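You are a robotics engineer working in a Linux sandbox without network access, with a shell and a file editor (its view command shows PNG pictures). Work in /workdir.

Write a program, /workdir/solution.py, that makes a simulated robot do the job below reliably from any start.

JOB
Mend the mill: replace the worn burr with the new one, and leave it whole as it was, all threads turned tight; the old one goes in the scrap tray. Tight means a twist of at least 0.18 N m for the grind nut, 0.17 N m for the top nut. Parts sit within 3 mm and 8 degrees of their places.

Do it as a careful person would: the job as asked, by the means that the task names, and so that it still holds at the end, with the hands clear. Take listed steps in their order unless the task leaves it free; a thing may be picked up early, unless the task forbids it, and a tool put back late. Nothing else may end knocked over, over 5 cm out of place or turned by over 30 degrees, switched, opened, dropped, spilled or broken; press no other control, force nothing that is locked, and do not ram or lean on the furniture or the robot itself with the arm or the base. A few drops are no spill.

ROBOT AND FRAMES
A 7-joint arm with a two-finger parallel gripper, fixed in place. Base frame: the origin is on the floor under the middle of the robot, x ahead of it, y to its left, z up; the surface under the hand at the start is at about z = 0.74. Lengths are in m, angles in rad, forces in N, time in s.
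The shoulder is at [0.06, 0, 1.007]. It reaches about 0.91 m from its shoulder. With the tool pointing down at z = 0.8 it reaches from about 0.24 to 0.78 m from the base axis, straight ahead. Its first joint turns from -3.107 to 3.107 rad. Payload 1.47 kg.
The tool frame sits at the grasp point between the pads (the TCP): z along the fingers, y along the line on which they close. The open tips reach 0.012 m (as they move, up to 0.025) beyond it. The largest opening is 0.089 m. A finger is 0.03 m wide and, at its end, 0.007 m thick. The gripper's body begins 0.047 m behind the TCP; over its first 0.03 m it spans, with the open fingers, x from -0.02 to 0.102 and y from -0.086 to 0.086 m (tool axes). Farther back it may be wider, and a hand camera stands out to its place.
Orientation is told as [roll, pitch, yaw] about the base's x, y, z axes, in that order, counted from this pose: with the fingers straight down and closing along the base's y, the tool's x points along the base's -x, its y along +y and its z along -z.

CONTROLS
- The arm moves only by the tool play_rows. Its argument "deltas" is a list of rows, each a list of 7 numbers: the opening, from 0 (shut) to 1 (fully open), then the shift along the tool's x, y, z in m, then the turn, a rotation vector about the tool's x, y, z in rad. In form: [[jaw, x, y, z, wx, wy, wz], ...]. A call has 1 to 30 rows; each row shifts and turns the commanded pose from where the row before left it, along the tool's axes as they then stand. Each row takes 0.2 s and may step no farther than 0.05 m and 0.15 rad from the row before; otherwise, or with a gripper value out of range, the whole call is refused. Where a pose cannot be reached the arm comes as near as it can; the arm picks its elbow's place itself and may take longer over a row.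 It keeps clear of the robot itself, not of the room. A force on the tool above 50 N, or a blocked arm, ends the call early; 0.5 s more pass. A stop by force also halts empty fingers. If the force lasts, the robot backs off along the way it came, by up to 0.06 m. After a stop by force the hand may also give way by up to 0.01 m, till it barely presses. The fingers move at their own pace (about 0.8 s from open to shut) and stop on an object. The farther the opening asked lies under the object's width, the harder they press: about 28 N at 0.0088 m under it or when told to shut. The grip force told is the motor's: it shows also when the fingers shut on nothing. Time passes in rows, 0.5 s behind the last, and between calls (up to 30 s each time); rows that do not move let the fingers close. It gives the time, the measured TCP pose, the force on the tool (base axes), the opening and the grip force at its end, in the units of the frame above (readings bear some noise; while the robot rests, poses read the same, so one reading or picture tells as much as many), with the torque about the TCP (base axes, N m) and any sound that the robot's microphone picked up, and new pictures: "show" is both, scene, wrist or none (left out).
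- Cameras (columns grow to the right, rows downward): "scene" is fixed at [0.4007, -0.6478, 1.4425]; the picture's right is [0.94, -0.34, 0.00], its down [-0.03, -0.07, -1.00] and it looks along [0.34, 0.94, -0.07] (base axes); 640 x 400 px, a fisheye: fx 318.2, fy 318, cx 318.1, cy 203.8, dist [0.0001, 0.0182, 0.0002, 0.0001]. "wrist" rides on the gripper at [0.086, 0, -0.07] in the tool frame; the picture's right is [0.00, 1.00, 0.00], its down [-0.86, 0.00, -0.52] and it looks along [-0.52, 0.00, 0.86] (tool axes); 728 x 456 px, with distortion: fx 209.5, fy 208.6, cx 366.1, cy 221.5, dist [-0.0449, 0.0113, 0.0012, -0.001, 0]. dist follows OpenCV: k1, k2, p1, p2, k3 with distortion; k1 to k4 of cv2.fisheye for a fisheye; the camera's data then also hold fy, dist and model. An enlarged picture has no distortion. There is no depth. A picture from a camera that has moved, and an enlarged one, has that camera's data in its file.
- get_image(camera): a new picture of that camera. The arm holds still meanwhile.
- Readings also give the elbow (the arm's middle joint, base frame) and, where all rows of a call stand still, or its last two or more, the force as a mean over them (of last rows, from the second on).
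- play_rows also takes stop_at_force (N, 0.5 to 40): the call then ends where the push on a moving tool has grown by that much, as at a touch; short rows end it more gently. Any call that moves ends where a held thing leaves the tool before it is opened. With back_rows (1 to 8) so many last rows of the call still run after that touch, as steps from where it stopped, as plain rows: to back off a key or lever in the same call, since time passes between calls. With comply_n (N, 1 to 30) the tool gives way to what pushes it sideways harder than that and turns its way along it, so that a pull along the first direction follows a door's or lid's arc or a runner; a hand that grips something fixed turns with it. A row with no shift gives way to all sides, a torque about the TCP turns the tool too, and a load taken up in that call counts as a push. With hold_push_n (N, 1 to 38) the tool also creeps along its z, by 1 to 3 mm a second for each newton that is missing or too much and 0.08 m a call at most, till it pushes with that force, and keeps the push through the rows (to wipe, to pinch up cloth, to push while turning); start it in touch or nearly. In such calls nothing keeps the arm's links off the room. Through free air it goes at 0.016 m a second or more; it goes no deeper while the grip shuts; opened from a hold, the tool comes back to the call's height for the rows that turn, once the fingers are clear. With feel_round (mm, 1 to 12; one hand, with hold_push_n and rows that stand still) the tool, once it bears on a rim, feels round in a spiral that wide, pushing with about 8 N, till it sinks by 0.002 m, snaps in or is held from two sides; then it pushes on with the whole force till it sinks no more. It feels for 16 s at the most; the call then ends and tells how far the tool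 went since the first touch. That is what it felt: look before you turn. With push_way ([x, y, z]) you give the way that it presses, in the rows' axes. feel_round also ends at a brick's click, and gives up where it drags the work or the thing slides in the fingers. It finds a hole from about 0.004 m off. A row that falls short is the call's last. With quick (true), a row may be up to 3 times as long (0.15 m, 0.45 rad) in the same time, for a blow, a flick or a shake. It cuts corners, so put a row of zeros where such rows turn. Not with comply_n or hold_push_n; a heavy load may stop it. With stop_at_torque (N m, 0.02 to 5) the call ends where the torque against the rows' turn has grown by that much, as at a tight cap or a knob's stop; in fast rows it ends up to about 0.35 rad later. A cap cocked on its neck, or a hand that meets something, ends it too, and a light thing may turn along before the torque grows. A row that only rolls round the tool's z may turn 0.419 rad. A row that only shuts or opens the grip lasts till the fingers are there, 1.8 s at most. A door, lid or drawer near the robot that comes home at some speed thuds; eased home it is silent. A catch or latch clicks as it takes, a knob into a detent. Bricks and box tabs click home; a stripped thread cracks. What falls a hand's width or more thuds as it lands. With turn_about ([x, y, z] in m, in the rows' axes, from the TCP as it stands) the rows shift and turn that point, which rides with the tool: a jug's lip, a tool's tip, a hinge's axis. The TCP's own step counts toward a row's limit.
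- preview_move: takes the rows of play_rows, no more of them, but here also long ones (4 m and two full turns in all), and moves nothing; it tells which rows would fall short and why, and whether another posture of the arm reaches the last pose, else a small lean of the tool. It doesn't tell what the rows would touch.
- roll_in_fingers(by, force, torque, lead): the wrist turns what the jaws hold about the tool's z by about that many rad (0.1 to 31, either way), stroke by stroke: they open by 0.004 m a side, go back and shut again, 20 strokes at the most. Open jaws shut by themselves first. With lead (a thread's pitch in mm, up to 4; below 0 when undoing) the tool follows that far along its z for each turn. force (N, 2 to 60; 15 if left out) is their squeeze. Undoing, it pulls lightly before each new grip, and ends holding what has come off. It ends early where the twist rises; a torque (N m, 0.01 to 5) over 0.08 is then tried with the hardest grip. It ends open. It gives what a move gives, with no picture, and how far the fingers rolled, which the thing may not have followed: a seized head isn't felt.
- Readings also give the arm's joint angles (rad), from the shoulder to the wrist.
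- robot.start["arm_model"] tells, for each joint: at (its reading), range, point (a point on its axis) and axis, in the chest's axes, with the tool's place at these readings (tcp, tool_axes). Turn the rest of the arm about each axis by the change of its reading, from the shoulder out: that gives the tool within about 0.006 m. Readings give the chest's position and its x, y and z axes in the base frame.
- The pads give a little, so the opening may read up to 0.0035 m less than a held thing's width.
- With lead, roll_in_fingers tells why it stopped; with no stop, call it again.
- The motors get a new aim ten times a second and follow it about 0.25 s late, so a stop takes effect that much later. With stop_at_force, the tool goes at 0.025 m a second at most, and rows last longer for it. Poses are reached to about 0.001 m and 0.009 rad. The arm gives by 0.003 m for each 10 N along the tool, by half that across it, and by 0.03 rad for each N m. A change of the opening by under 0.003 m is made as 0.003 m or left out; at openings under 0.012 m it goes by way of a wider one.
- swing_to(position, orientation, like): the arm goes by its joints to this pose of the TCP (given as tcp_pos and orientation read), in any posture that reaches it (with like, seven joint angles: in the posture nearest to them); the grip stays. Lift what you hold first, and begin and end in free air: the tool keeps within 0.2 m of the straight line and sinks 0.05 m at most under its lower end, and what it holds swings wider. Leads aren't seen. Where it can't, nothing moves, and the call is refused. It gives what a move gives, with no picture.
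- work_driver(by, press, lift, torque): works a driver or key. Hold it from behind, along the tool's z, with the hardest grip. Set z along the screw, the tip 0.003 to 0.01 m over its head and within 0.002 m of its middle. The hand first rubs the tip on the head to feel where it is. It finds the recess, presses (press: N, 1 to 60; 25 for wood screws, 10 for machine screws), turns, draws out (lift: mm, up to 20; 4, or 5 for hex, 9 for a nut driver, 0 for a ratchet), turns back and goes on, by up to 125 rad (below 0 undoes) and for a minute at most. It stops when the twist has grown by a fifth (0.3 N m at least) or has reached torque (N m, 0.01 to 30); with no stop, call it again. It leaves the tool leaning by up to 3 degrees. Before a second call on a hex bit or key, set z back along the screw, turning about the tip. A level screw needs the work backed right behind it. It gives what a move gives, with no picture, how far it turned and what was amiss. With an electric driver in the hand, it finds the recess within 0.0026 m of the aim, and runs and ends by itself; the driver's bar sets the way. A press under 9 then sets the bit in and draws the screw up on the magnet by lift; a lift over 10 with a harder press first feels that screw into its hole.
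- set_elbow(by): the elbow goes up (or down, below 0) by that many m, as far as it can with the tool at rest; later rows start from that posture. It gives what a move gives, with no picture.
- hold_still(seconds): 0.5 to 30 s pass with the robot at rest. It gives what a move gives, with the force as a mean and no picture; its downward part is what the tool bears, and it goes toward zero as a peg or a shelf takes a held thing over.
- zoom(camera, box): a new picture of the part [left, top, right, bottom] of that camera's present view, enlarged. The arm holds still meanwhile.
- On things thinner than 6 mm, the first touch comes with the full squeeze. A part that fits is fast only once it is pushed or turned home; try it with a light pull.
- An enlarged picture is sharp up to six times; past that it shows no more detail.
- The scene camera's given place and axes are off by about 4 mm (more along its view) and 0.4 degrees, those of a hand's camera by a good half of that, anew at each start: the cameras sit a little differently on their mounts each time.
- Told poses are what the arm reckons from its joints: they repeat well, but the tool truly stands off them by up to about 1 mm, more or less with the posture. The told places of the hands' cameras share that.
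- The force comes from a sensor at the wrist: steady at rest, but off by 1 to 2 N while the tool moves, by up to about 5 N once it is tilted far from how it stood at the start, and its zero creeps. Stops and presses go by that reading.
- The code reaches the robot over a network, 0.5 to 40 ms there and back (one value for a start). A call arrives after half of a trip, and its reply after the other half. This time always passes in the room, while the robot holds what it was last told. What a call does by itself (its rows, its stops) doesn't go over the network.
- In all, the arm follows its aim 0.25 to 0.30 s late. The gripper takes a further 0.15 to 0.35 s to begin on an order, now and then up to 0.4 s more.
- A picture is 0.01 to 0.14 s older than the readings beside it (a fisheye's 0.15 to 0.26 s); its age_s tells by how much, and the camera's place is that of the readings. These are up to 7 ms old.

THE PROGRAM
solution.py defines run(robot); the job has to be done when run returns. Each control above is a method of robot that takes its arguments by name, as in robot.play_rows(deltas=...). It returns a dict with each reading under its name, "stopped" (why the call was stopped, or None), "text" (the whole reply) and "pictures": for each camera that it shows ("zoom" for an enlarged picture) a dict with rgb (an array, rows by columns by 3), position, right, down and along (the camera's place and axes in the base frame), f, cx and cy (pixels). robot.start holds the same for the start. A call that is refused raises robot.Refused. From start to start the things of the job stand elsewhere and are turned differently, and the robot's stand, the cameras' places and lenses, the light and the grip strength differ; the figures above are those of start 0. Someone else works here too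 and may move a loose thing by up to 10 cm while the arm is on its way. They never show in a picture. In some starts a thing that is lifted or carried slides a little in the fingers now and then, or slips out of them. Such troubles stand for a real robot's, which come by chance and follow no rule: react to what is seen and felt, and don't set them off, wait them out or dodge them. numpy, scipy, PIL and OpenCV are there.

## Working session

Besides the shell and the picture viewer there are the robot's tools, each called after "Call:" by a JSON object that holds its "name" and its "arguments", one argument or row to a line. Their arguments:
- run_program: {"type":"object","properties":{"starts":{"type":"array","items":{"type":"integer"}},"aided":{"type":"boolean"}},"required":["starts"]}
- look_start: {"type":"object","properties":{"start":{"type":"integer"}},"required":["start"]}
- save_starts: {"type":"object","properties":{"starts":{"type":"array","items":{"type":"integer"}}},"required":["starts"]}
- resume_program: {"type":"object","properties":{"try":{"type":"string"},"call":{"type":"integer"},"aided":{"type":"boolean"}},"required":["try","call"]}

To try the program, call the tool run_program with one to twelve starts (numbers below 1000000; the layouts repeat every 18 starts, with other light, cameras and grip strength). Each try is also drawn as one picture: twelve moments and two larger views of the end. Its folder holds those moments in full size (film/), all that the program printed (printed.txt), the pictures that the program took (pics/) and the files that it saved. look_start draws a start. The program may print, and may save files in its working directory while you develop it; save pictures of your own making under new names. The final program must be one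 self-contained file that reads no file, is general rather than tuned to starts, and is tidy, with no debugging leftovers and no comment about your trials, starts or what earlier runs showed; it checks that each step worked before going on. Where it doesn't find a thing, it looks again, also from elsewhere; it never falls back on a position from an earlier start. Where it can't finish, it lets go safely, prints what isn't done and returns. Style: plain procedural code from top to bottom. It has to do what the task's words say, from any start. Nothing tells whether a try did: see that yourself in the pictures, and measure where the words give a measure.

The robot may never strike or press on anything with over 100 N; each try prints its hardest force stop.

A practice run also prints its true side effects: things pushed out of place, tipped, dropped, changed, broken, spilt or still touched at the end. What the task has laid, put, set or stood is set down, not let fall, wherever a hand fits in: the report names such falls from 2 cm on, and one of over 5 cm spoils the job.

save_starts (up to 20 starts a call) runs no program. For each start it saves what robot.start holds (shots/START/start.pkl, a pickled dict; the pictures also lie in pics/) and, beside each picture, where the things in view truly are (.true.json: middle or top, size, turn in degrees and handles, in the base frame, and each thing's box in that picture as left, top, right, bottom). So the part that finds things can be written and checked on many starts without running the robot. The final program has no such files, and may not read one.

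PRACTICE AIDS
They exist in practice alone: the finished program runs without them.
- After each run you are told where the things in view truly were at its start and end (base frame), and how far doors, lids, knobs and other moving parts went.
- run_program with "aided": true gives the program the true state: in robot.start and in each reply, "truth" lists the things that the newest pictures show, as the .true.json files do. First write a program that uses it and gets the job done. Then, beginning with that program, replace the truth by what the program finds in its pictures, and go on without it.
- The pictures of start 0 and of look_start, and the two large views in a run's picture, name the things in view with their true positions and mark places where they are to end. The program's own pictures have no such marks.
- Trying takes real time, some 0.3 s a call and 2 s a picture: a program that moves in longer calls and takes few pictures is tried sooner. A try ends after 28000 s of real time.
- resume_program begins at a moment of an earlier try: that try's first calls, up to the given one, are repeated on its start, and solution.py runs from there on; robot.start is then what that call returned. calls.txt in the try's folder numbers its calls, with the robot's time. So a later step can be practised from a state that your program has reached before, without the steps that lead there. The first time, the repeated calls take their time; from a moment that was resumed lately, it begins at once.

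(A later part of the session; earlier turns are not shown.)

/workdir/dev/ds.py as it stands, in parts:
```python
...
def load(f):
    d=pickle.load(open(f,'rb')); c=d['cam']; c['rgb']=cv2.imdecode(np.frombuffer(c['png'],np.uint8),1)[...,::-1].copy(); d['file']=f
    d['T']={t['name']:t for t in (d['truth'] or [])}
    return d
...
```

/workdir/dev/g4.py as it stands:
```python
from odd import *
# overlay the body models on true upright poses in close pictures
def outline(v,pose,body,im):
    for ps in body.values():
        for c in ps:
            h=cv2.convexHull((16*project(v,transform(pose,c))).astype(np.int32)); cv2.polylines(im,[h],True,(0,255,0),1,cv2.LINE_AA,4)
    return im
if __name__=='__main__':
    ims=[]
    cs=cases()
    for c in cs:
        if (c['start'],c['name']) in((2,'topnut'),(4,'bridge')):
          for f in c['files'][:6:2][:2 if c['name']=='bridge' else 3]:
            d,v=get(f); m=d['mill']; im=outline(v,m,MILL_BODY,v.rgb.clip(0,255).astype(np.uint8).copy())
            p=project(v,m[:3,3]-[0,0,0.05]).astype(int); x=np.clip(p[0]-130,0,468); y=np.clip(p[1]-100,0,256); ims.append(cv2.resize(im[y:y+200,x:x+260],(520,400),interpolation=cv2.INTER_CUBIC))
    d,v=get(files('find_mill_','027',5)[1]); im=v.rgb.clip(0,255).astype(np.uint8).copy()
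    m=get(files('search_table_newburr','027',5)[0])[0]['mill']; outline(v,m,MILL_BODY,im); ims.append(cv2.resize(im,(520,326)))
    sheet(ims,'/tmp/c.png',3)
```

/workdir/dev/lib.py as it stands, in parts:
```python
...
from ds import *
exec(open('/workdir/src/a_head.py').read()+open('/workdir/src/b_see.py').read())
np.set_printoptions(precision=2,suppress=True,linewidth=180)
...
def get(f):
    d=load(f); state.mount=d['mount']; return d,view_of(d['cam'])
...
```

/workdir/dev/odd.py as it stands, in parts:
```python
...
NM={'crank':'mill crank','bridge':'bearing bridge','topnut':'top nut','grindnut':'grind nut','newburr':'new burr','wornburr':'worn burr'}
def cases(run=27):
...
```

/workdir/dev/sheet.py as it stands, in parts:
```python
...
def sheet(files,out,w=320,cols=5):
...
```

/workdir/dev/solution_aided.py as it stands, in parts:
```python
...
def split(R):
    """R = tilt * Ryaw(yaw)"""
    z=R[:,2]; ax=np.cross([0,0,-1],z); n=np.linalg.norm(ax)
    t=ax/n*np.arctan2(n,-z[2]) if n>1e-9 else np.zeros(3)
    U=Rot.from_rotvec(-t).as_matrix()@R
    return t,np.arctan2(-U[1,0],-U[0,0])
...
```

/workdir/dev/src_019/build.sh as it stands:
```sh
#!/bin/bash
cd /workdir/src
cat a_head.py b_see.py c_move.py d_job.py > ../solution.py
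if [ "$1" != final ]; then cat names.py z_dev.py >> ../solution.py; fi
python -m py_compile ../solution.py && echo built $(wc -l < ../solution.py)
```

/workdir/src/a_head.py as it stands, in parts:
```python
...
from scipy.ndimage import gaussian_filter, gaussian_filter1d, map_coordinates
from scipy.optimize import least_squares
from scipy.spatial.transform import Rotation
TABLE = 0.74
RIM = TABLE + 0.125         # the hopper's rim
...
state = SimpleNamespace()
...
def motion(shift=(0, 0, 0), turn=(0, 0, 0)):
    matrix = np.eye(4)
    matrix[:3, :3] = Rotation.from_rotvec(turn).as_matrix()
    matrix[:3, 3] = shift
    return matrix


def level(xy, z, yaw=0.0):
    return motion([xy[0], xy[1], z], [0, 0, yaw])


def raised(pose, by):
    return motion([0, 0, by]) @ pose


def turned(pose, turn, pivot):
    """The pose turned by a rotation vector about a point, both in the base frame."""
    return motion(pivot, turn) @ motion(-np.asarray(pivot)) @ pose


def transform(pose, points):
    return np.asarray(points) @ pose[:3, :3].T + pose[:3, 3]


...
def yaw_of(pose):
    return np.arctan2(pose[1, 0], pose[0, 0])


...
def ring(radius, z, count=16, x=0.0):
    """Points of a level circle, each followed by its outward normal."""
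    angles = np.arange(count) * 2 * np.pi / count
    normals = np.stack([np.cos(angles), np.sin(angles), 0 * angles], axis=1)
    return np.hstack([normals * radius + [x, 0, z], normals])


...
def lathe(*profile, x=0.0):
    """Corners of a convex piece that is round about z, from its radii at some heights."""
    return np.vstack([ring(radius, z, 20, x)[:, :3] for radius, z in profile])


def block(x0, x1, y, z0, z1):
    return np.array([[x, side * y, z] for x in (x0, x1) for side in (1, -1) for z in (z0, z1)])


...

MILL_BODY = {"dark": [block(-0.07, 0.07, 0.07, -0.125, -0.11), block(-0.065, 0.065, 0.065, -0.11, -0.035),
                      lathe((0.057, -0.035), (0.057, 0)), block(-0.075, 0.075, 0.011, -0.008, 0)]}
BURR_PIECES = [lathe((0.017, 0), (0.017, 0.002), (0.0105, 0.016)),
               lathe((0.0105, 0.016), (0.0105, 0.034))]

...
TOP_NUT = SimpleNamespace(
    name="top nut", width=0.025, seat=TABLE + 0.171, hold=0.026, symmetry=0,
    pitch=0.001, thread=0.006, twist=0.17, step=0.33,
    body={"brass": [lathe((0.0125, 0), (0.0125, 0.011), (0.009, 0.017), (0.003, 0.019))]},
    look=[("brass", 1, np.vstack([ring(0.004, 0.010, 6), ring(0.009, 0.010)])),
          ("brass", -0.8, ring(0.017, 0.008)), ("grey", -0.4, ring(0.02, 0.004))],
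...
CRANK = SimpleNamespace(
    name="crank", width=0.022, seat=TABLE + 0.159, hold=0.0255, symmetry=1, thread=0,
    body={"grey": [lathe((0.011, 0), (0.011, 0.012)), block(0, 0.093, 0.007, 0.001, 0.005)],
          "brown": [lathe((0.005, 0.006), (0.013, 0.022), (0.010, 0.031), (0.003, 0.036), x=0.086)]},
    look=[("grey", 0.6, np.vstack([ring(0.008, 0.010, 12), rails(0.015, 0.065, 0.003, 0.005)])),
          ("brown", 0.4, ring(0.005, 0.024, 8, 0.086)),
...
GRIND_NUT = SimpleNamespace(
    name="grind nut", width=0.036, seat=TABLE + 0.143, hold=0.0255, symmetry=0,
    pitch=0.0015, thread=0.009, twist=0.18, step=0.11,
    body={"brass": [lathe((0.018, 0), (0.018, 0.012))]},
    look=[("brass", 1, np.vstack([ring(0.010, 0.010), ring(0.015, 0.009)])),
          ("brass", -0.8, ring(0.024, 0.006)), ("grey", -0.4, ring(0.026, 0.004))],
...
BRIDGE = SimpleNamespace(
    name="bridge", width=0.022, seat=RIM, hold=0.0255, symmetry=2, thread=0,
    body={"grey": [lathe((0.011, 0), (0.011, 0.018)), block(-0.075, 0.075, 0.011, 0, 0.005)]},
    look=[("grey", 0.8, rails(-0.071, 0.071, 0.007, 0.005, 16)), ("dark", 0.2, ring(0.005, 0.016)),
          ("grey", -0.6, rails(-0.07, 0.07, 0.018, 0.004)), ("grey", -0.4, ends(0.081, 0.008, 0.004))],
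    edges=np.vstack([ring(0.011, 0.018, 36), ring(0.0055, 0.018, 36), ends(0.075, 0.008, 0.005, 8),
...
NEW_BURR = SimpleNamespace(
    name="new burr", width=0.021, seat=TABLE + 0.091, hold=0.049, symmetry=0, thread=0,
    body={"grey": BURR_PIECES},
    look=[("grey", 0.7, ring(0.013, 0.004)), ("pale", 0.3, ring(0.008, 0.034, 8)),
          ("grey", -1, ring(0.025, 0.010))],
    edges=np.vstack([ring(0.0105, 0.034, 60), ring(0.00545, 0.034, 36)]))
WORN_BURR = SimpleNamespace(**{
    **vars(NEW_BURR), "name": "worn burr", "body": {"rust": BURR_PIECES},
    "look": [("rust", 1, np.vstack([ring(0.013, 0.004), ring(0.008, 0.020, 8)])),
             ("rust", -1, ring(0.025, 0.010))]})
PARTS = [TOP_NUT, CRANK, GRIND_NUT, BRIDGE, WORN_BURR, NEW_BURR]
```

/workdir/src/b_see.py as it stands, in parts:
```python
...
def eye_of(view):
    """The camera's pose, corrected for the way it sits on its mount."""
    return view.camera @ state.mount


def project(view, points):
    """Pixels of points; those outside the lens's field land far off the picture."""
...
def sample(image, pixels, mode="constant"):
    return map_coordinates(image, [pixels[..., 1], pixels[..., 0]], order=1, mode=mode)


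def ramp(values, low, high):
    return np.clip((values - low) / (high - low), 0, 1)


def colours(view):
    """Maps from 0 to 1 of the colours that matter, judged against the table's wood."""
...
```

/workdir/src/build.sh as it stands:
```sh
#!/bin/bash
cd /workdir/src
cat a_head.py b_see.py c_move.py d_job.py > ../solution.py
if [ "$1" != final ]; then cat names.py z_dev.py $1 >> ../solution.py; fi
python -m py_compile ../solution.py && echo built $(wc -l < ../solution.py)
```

View /tmp/c.png

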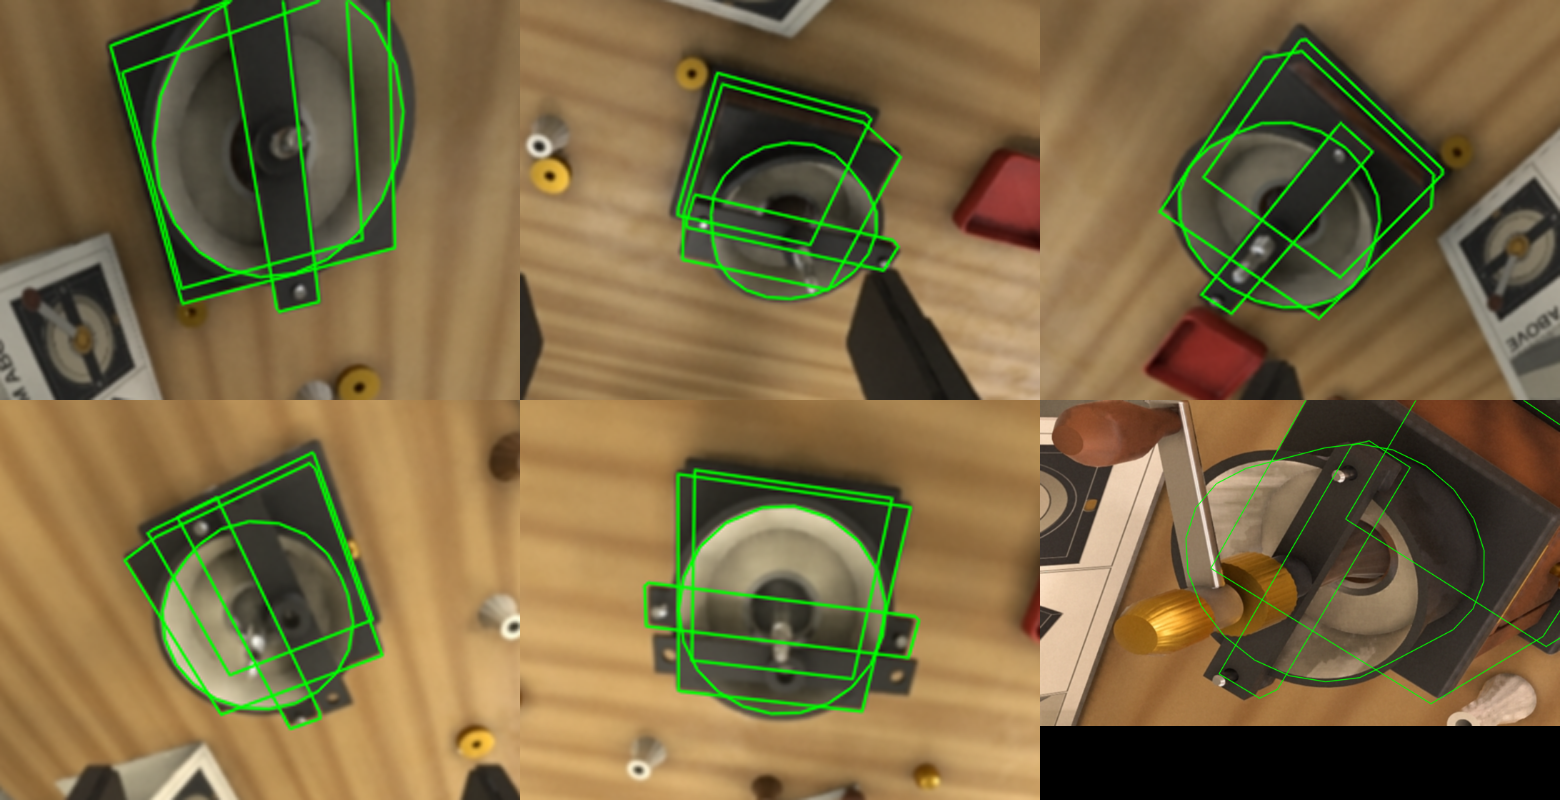

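```bash
cd /workdir/src; python - <<'E'
s=open('a_head.py').read()
a=s.index('MILL_BODY = '); b=s.index('BURR_PIECES')
s=s[:a]+'''MILL_PIECES = [block(-0.078, 0.078, 0.078, -0.125, -0.112), block(-0.067, 0.067, 0.067, -0.112, -0.04),
               block(-0.012, 0.012, 0.086, -0.1, -0.078), block(-0.076, 0.076, 0.012, -0.01, 0),
               lathe((0.05, -0.04), (0.063, 0))]
'''+s[b:]
s=s.replace('"brown": [lathe((0.005','"rust": [lathe((0.005')
open('a_head.py','w').write(s)
E
cat > b_stray.py <<'E'


def pieces_of(thing):
    return [piece for pieces in thing.body.values() for piece in pieces]


def corners_of(thing, pose):
    return transform(pose, np.vstack(pieces_of(thing)))


def middle_of(thing):
    corners = corners_of(thing, np.eye(4))
    return (corners.min(axis=0) + corners.max(axis=0)) / 2


def resting(thing, pose, z):
    """The pose, raised or lowered till the thing's lowest point is at height z."""
    return raised(pose, z - corners_of(thing, pose)[:, 2].min())


def silhouette(view, pose, pieces):
    mask = np.zeros(view.rgb.shape[:2], np.uint8)
    for corners in pieces:
        pixels = 16 * project(view, transform(pose, corners))
        cv2.fillConvexPoly(mask, cv2.convexHull(pixels.astype(np.int32)), 1, shift=4)
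    return mask


def clues(view, part, shrink=1):
    """A view that keeps only the part's colours, and nothing where other things may show them."""
    hidden = silhouette(view, state.mill, MILL_PIECES)
    if "grey" not in part.body:
        hidden &= 1 - silhouette(view, state.mill, [lathe((0.057, 0))])
    for other in PARTS:
        if other is not part:
            hidden |= silhouette(view, other.pose, pieces_of(other))
    clear = 1 - cv2.dilate(hidden, np.ones((5, 5))).astype(np.float32)
    maps = {colour: colours(view)[colour] * clear for colour in part.body}
    maps = {name: cv2.resize(image, None, fx=1 / shrink, fy=1 / shrink, interpolation=cv2.INTER_AREA)
            for name, image in {**maps, "clear": clear}.items()}
    return SimpleNamespace(camera=view.camera, dist=view.dist, focal=view.focal / shrink,
                           centre=(view.centre + 0.5) / shrink - 0.5, colours=maps, rgb=maps["clear"])


def blurred(view, width):
    maps = {name: cv2.GaussianBlur(image, (0, 0), width) for name, image in view.colours.items()}
    return SimpleNamespace(**{**vars(view), "colours": maps})


def agreement(views, part, pose):
    """How many more of the pixels that the part would cover have its colours than have not."""
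    total = 0.0
    for view in views:
        covered = 0
        for colour, pieces in part.body.items():
            mask = silhouette(view, pose, pieces)
            total += view.colours[colour][mask > 0].sum()
            covered |= mask
        total -= 0.4 * view.colours["clear"][covered > 0].sum()
    return total


def fit_body(views, part, start, rounds):
    """Shift and turn a pose till the part's silhouettes agree best with the views."""
    pivot = transform(start, middle_of(part))

    def moved(change):
        return motion(0.005 * change[:3]) @ turned(start, 0.25 * change[3:], pivot)

    found = minimize(lambda change: -agreement(views, part, moved(change)), np.zeros(6),
                     method="Nelder-Mead",
                     options=dict(maxfev=rounds, initial_simplex=np.eye(7, 6) - 1 / 7))
    return moved(found.x)


def find_attitude(views, part, spot, floor):
    """The pose of a part that lies anyhow near spot, and how well it stands out there."""
    views = [clues(view, part, 3) for view in views]
    soft = [blurred(view, 4) for view in views]
    poses = [resting(part, level(spot, 0, yaw) @ motion(turn=[roll, 0, 0]) @ motion(-middle_of(part)), floor)
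             for roll in (np.arange(6) * np.pi / 3 if part.symmetry else np.arange(5) * np.pi / 4)
             for yaw in np.arange(24 if part.symmetry or 0 < roll < np.pi else 1) * np.pi / 12]
    for stage, keep, rounds in ((soft, 24, 80), (views, 8, 200), (views, 4, 300)):
        poses.sort(key=lambda pose: -agreement(stage, part, pose))
        poses = [fit_body(stage, part, pose, rounds) for pose in poses[:keep]]
    pose = max(poses, key=lambda pose: agreement(views, part, pose))
    shown = unclear = 0
    for view in views:
        inside = silhouette(view, pose, pieces_of(part))
        around = cv2.dilate(inside, np.ones((15, 15))) - inside
        coloured = sum(view.colours[colour] for colour in part.body)
        shown += coloured[inside > 0].sum()
        unclear += view.colours["clear"][inside > 0].sum() + coloured[around > 0].sum() + 30
    return pose, shown / unclear
E
sed -i 's/import least_squares/import least_squares, minimize/' a_head.py
sed -i 's/cat a_head.py b_see.py c_move.py/cat a_head.py b_see.py b_stray.py c_move.py/' build.sh
cd ../dev; sed -i "s#+open('/workdir/src/b_see.py').read()#+open('/workdir/src/b_see.py').read()+open('/workdir/src/b_stray.py').read()#" lib.py
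cat > g5.py <<'E'
from odd import *
from g4 import outline
PN={'crank':CRANK,'bridge':BRIDGE,'topnut':TOP_NUT,'grindnut':GRIND_NUT,'newburr':NEW_BURR,'wornburr':WORN_BURR}
def setup(c):
    T={}
    for f in sorted(glob.glob(os.path.dirname(c['files'][0])+'/v*.pkl')):
        if f>c['files'][-1]: break
        if f>=c['files'][0][:-len(c['files'][0].split('/')[-1])]+'v%03d'%(int(c['files'][0].split('/')[-1][1:4])-8):
            T.update({t['name']:t for t in pickle.load(open(f,'rb'))['truth'] or []})
    vs=[get(f)[1] for f in c['files'][1::2]]; state.mill=get(c['files'][0])[0]['mill']
    for n,p in PN.items():
        t=T.get(NM[n]); p.pose=motion([5,5,0])
        if t:
            p.pose=level(t['centre'],t['centre'][2],np.radians(t['yaw']))@motion(-middle_of(p))
    return vs
if __name__=='__main__':
    ims=[];L=[]; rng=np.random.default_rng(0)
    for c in cases():
        if not c['truth'] or (len(sys.argv)>1 and c['name'] not in sys.argv[1:]): continue
        vs=setup(c); p=PN[c['name']]; t=c['truth']; ce=np.array(t['centre']); t0=time.time()
        pose,q=find_attitude(vs,p,ce[:2]+rng.normal(0,0.004,2),TABLE if ce[2]<0.8 else RIM-0.024)
        print(f"{c['start']:2d} {c['name']:9s} tilt {t['tilt']:3d} est {np.degrees(np.arccos(pose[2,2])):5.0f} yaw {t['yaw']:5.0f} {np.degrees(yaw_of(pose)):5.0f} err {(transform(pose,middle_of(p))-ce)*1000} low {1000*(corners_of(p,pose)[:,2].min()-TABLE):.1f} q {q:.2f} {time.time()-t0:.0f}s",flush=True)
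        v=vs[1]; im=outline(v,pose,p.body,v.rgb.clip(0,255).astype(np.uint8).copy()); h=110 if not p.symmetry else 190; ims.append(cv2.resize(im[228-h:228+h,364-h:364+h],(220,220),interpolation=cv2.INTER_AREA)); L.append(f"{c['start']} {c['name']}")
    sheet(ims,'/tmp/c.png',7,None,L)
E
python g5.py
```

```text
 0 topnut    tilt   0 est    27 yaw   -39   -72 err [-1.04 -0.89 -1.29] low 94.5 q 0.85 1s
 1 crank     tilt  74 est    93 yaw   -61   -63 err [ 1.6   1.16 -3.96] low -3.4 q 0.64 2s
 1 topnut    tilt   0 est    14 yaw    -2   -51 err [-1.14  1.3   0.05] low 97.7 q 0.86 1s
10 topnut    tilt 180 est   172 yaw    41    79 err [ 0.47 -1.61  1.33] low 0.5 q 0.86 1s
10 crank     tilt  74 est    98 yaw  -153  -155 err [ 0.45 -2.03 -4.65] low -5.0 q 0.64 2s
10 newburr   tilt 102 est    97 yaw    -9   168 err [-0.3   0.15 -1.45] low -2.4 q 0.81 1s
11 crank     tilt  74 est    95 yaw   -61   -60 err [-2.07 -1.9  -1.55] low -0.5 q 0.65 2s
11 grindnut  tilt 180 est     3 yaw    61    -8 err [ 0.15 -1.28 -0.08] low -1.0 q 0.90 1s
11 topnut    tilt 180 est   175 yaw  -109     5 err [-0.57 -1.22  2.  ] low 1.3 q 0.86 1s
11 newburr   tilt 102 est    97 yaw   -47   -37 err [-1.42 -0.69 -1.1 ] low -2.0 q 0.82 1s
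 2 crank     tilt 165 est   169 yaw   130   130 err [ 1.99  0.25 -1.51] low -3.8 q 0.83 2s
 2 topnut    tilt 180 est    32 yaw    27   171 err [0.8  1.96 6.75] low 1.1 q 0.86 1s
 3 grindnut  tilt 131 est    49 yaw   -84   136 err [-0.64 -0.41 -0.64] low 101.0 q 0.88 1s
 3 crank     tilt 165 est   165 yaw  -121  -121 err [-0.98 -0.4  -0.29] low -0.4 q 0.81 2s
 3 topnut    tilt 126 est   125 yaw    71    66 err [-0.28 -0.43 -0.4 ] low 100.9 q 0.82 1s
 4 bridge    tilt   0 est   179 yaw   -89    92 err [  0.49   0.21 -14.87] low 109.9 q 0.72 1s
 4 grindnut  tilt 180 est     1 yaw   154   -12 err [-0.16  0.27  1.32] low 0.9 q 0.90 1s
 5 crank     tilt  74 est    91 yaw   -12   -13 err [-1.25  0.86 -3.77] low -2.7 q 0.66 2s
 5 topnut    tilt  90 est    91 yaw   -79   100 err [-1.21  0.31 -0.06] low 0.5 q 0.87 1s
 5 newburr   tilt 102 est   101 yaw    63    62 err [-0.55 -0.71 -2.06] low -1.9 q 0.91 1s
 6 bridge    tilt  60 est    29 yaw   -96   -95 err [11.7   1.33 26.66] low 25.1 q 0.58 1s
 6 wornburr  tilt 102 est   101 yaw    78   103 err [ 0.48  0.03 -1.1 ] low -0.9 q 0.77 1s
 6 topnut    tilt 180 est   171 yaw  -169   -35 err [ 0.81 -0.29  2.24] low 1.4 q 0.85 1s
 6 crank     tilt  74 est    81 yaw   -30   -30 err [1.28 0.21 0.57] low 0.7 q 0.64 2s
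 6 grindnut  tilt 180 est     2 yaw    46   176 err [0.52 0.26 0.63] low 0.0 q 0.90 1s
 6 newburr   tilt 106 est     9 yaw   155    -6 err [14.29 -6.98  1.86] low 96.5 q 0.00 1s
 7 crank     tilt  74 est    87 yaw  -112  -111 err [-2.19 -0.69 -3.6 ] low -3.4 q 0.64 2s
 7 topnut    tilt 180 est   157 yaw  -125   -95 err [-3.18 -1.45  2.3 ] low 0.9 q 0.84 1s
 7 newburr   tilt 102 est   102 yaw  -152    49 err [-0.72 -1.05 -3.08] low -2.8 q 0.91 1s
 7 bridge    tilt  90 est    92 yaw  -107    73 err [-0.63 -1.28 -1.53] low -2.1 q 0.64 1s
 8 crank     tilt  90 est    99 yaw   -50   -49 err [-0.73 -1.14  0.39] low -2.1 q 0.64 2s
 8 topnut    tilt 180 est   110 yaw   108    79 err [ 2.02 -0.17  6.02] low 2.8 q 0.81 1s
 8 newburr   tilt 102 est    95 yaw    23  -104 err [-0.69 -0.63  0.18] low -1.4 q 0.84 1s
 8 grindnut  tilt 180 est     1 yaw  -130    20 err [ 0.31 -0.63  1.15] low 0.8 q 0.90 1s
 9 crank     tilt  74 est    83 yaw   -49   -51 err [ 0.01  1.79 -3.65] low -3.8 q 0.61 2s
 9 wornburr  tilt 102 est   100 yaw    41   112 err [ 1.86  0.61 -2.87] low -2.8 q 0.78 1s
 9 newburr   tilt   0 est     9 yaw   114    -6 err [16.87 -4.61 -2.14] low 96.5 q 0.00 1s
```

View /tmp/c.png

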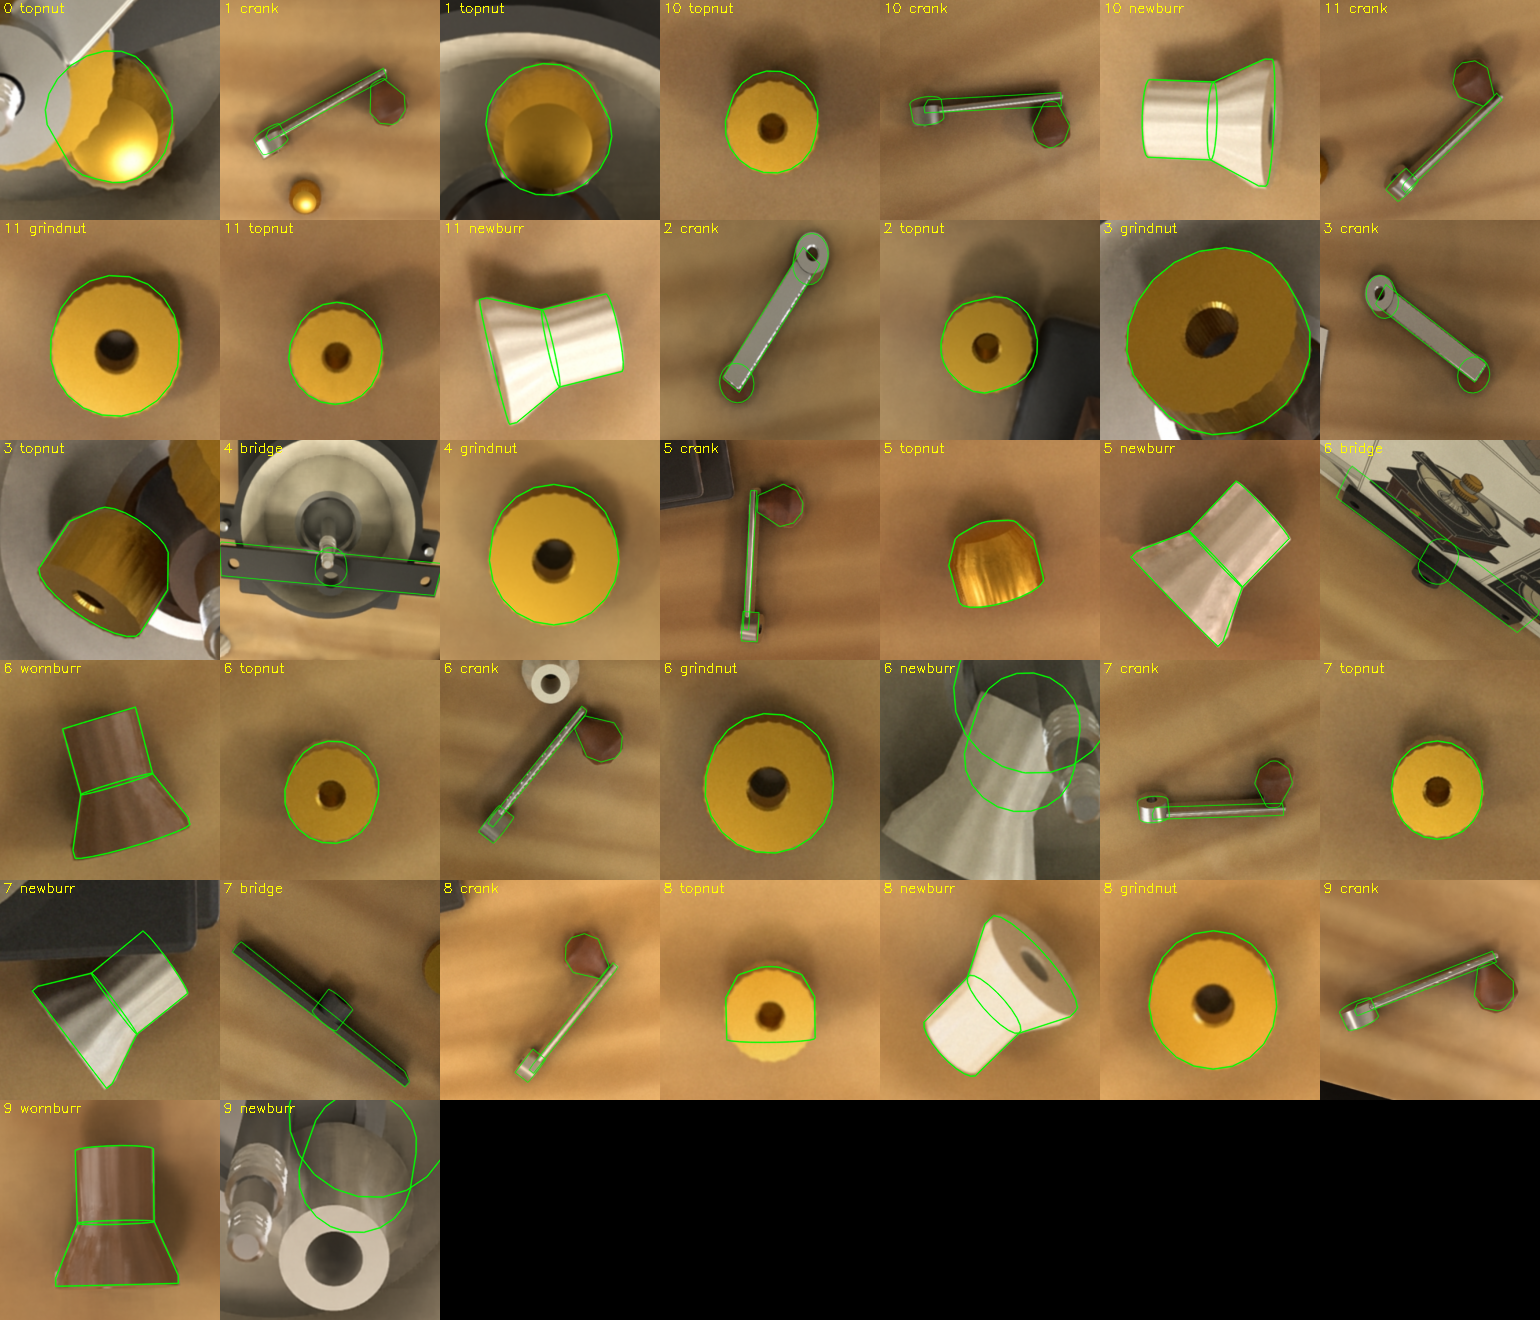

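```bash
cd /workdir/src; python - <<'E'
s=open('b_stray.py').read()
s=s.replace('''            for name, image in {**maps, "clear": clear}.items()}
''','''            for name, image in {**maps, "clear": clear, "edge": np.log(view.rgb + 12)}.items()}
    maps["edge"] = ramp(norm(np.gradient(maps["edge"], axis=(0, 1)), axis=(0, 3)), 0.03, 0.16) - 0.3
''')
s=s.replace('''        total -= 0.4 * view.colours["clear"][covered > 0].sum()
''','''        total -= 0.4 * view.colours["clear"][covered > 0].sum()
        outline = covered - cv2.erode(covered, CROSS)
        from_above = transform(inv(pose), eye_of(view)[:3, 3])[2] > 0
        face = part.edges if from_above else ring(part.bore, 0, 24)
        total += EW * view.colours["edge"][outline > 0].sum()
        total += FW * sample(view.colours["edge"], project(view, transform(pose, face[:, :3]))).mean()
''')
s='\nCROSS=cv2.getStructuringElement(cv2.MORPH_CROSS,(3,3)); EW=2; FW=100\n'+s
open('b_stray.py','w').write(s)
s=open('a_head.py').read()
s=s.replace('width=0.025, ','width=0.025, bore=0.0038, ').replace('"crank", width=0.022, ','"crank", width=0.022, bore=0.0037, ').replace('width=0.036, ','width=0.036, bore=0.0053, ').replace('"bridge", width=0.022, ','"bridge", width=0.022, bore=0.0055, ').replace('width=0.021, ','width=0.021, bore=0.0055, ')
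s=s.replace('(0.017, 0.002), (0.0105, 0.016)),','(0.017, 0.002), (0.0105, 0.015)),').replace('lathe((0.0105, 0.016), (0.0105, 0.034))','lathe((0.0105, 0.015), (0.0105, 0.034))')
s=s.replace('block(0, 0.093, 0.007, 0.001, 0.005)','block(0, 0.093, 0.007, 0, 0.005)')
open('a_head.py','w').write(s)
E
cd ../dev; python g5.py
```

```text
 0 topnut    tilt   0 est     2 yaw   -39    -4 err [ 0.05 -0.44  0.88] low 101.0 q 0.84 2s
 1 crank     tilt  74 est    94 yaw   -61   -63 err [ 1.8   1.31 -0.36] low -0.1 q 0.60 3s
 1 topnut    tilt   0 est     1 yaw    -2   -11 err [-0.35  2.11  0.9 ] low 101.1 q 0.85 2s
10 topnut    tilt 180 est   175 yaw    41   136 err [ 0.53 -1.11  1.48] low 0.8 q 0.86 2s
10 crank     tilt  74 est   100 yaw  -153  -156 err [-0.12 -2.53 -4.08] low -1.8 q 0.62 3s
10 newburr   tilt 102 est   101 yaw    -9   166 err [-0.23 -0.28 -0.62] low -0.3 q 0.80 3s
11 crank     tilt  74 est    82 yaw   -61   -61 err [-0.32 -1.77 -3.51] low -2.7 q 0.61 3s
11 grindnut  tilt 180 est   178 yaw    61    -8 err [ 0.12 -1.23 -0.45] low -1.0 q 0.90 2s
11 topnut    tilt 180 est   175 yaw  -109   -45 err [-0.42 -1.19  1.78] low 1.1 q 0.86 2s
11 newburr   tilt 102 est   100 yaw   -47   -37 err [-0.91 -0.51 -0.81] low -0.8 q 0.81 3s
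 2 crank     tilt 165 est   168 yaw   130   130 err [ 2.33  0.09 -2.04] low -3.7 q 0.82 3s
 2 topnut    tilt 180 est   173 yaw    27  -144 err [ 0.67  0.1  -0.5 ] low -1.3 q 0.87 2s
 3 grindnut  tilt 131 est   131 yaw   -84   -89 err [-0.59 -0.48 -0.07] low 101.5 q 0.88 2s
 3 crank     tilt 165 est   165 yaw  -121  -121 err [-1.08 -0.08  0.13] low -0.4 q 0.79 3s
 3 topnut    tilt 126 est   125 yaw    71    48 err [-0.01 -0.24  0.45] low 101.8 q 0.81 2s
 4 bridge    tilt   0 est   178 yaw   -89   -88 err [ -0.06   0.46 -12.82] low 111.8 q 0.68 3s
 4 grindnut  tilt 180 est   179 yaw   154   -20 err [-0.21  0.33  0.93] low 0.6 q 0.91 2s
 5 crank     tilt  74 est    82 yaw   -12   -12 err [-1.75 -0.41 -3.37] low -3.4 q 0.62 3s
 5 topnut    tilt  90 est    91 yaw   -79   100 err [-1.35  0.46  0.11] low 0.7 q 0.86 2s
 5 newburr   tilt 102 est   103 yaw    63    63 err [-0.46 -0.69 -1.15] low -1.1 q 0.91 3s
 6 bridge    tilt  60 est   170 yaw   -96   -93 err [16.64 -5.59 22.42] low 25.6 q 0.53 3s
 6 wornburr  tilt 102 est   103 yaw    78    63 err [ 0.34 -0.04  0.62] low 0.7 q 0.77 3s
 6 topnut    tilt 180 est   177 yaw  -169   -10 err [1.17 0.31 1.82] low 1.2 q 0.85 2s
 6 crank     tilt  74 est    79 yaw   -30   -30 err [ 0.54 -0.19 -0.03] low -0.0 q 0.63 3s
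 6 grindnut  tilt 180 est   179 yaw    46    -6 err [0.5  0.31 0.75] low 0.5 q 0.90 2s
 6 newburr   tilt 106 est   106 yaw   155    58 err [0.63 0.45 0.22] low 99.4 q 0.00 3s
 7 crank     tilt  74 est    85 yaw  -112  -111 err [-1.39 -1.86 -6.7 ] low -5.7 q 0.60 3s
 7 topnut    tilt 180 est   173 yaw  -125  -161 err [-1.92 -0.35  0.94] low 0.1 q 0.85 2s
 7 newburr   tilt 102 est   102 yaw  -152    35 err [-0.82 -1.1  -2.43] low -2.2 q 0.91 3s
 7 bridge    tilt  90 est    93 yaw  -107  -106 err [-0.56 -1.43 -1.34] low -1.9 q 0.65 3s
 8 crank     tilt  90 est    99 yaw   -50   -49 err [-0.68 -1.2  -1.83] low -3.4 q 0.62 3s
 8 topnut    tilt 180 est   177 yaw   108    12 err [ 0.17 -0.57  2.83] low 2.2 q 0.79 2s
 8 newburr   tilt 102 est   102 yaw    23  -101 err [-0.19 -0.87  0.92] low 1.1 q 0.83 3s
 8 grindnut  tilt 180 est   180 yaw  -130    -1 err [ 0.21 -0.64  1.03] low 1.0 q 0.90 2s
 9 crank     tilt  74 est    73 yaw   -49   -50 err [-1.32  1.73 -1.9 ] low -2.1 q 0.58 3s
 9 wornburr  tilt 102 est   102 yaw    41   120 err [ 1.81  0.53 -2.24] low -2.1 q 0.78 3s
 9 newburr   tilt   0 est    29 yaw   114   -50 err [ 15.34  12.5  -12.81] low 82.1 q 0.00 3s
```

```bash
cd /workdir; ls; ls src dev; wc -l src/*.py; cat src/build.sh
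```

```text
__pycache__
dev
pics
runs
shots
solution.py
src
start0
dev:
aided.py
base.py
cr.py
cz.py
ds.py
final_v1.py
g1.py
g2.py
g3.py
g4.py
g5.py
lib.py
mont.py
odd.py
sheet.py
solution_aided.py
src_019
t.png
t1.py
t10.py
t11.py
t12.py
t2.py
t3.py
t4.py
t5.py
t6.py
t7.py
t8.py
t9.py
tq.py
trace.py
v0.py

src:
a_head.py
b_see.py
b_stray.py
build.sh
c_move.py
d_job.py
names.py
x_break.py
x_drop.py
x_point.py
x_seat.py
x_seat2.py
x_seat3.py
x_tight.py
z_dev.py
  182 src/a_head.py
  173 src/b_see.py
  102 src/b_stray.py
  140 src/c_move.py
  639 src/d_job.py
    2 src/names.py
   20 src/x_break.py
   61 src/x_drop.py
   63 src/x_point.py
   51 src/x_seat.py
   72 src/x_seat2.py
   73 src/x_seat3.py
   50 src/x_tight.py
   82 src/z_dev.py
 1710 total
#!/bin/bash
cd /workdir/src
cat a_head.py b_see.py b_stray.py c_move.py d_job.py > ../solution.py
if [ "$1" != final ]; then cat names.py z_dev.py $1 >> ../solution.py; fi
python -m py_compile ../solution.py && echo built $(wc -l < ../solution.py)
```

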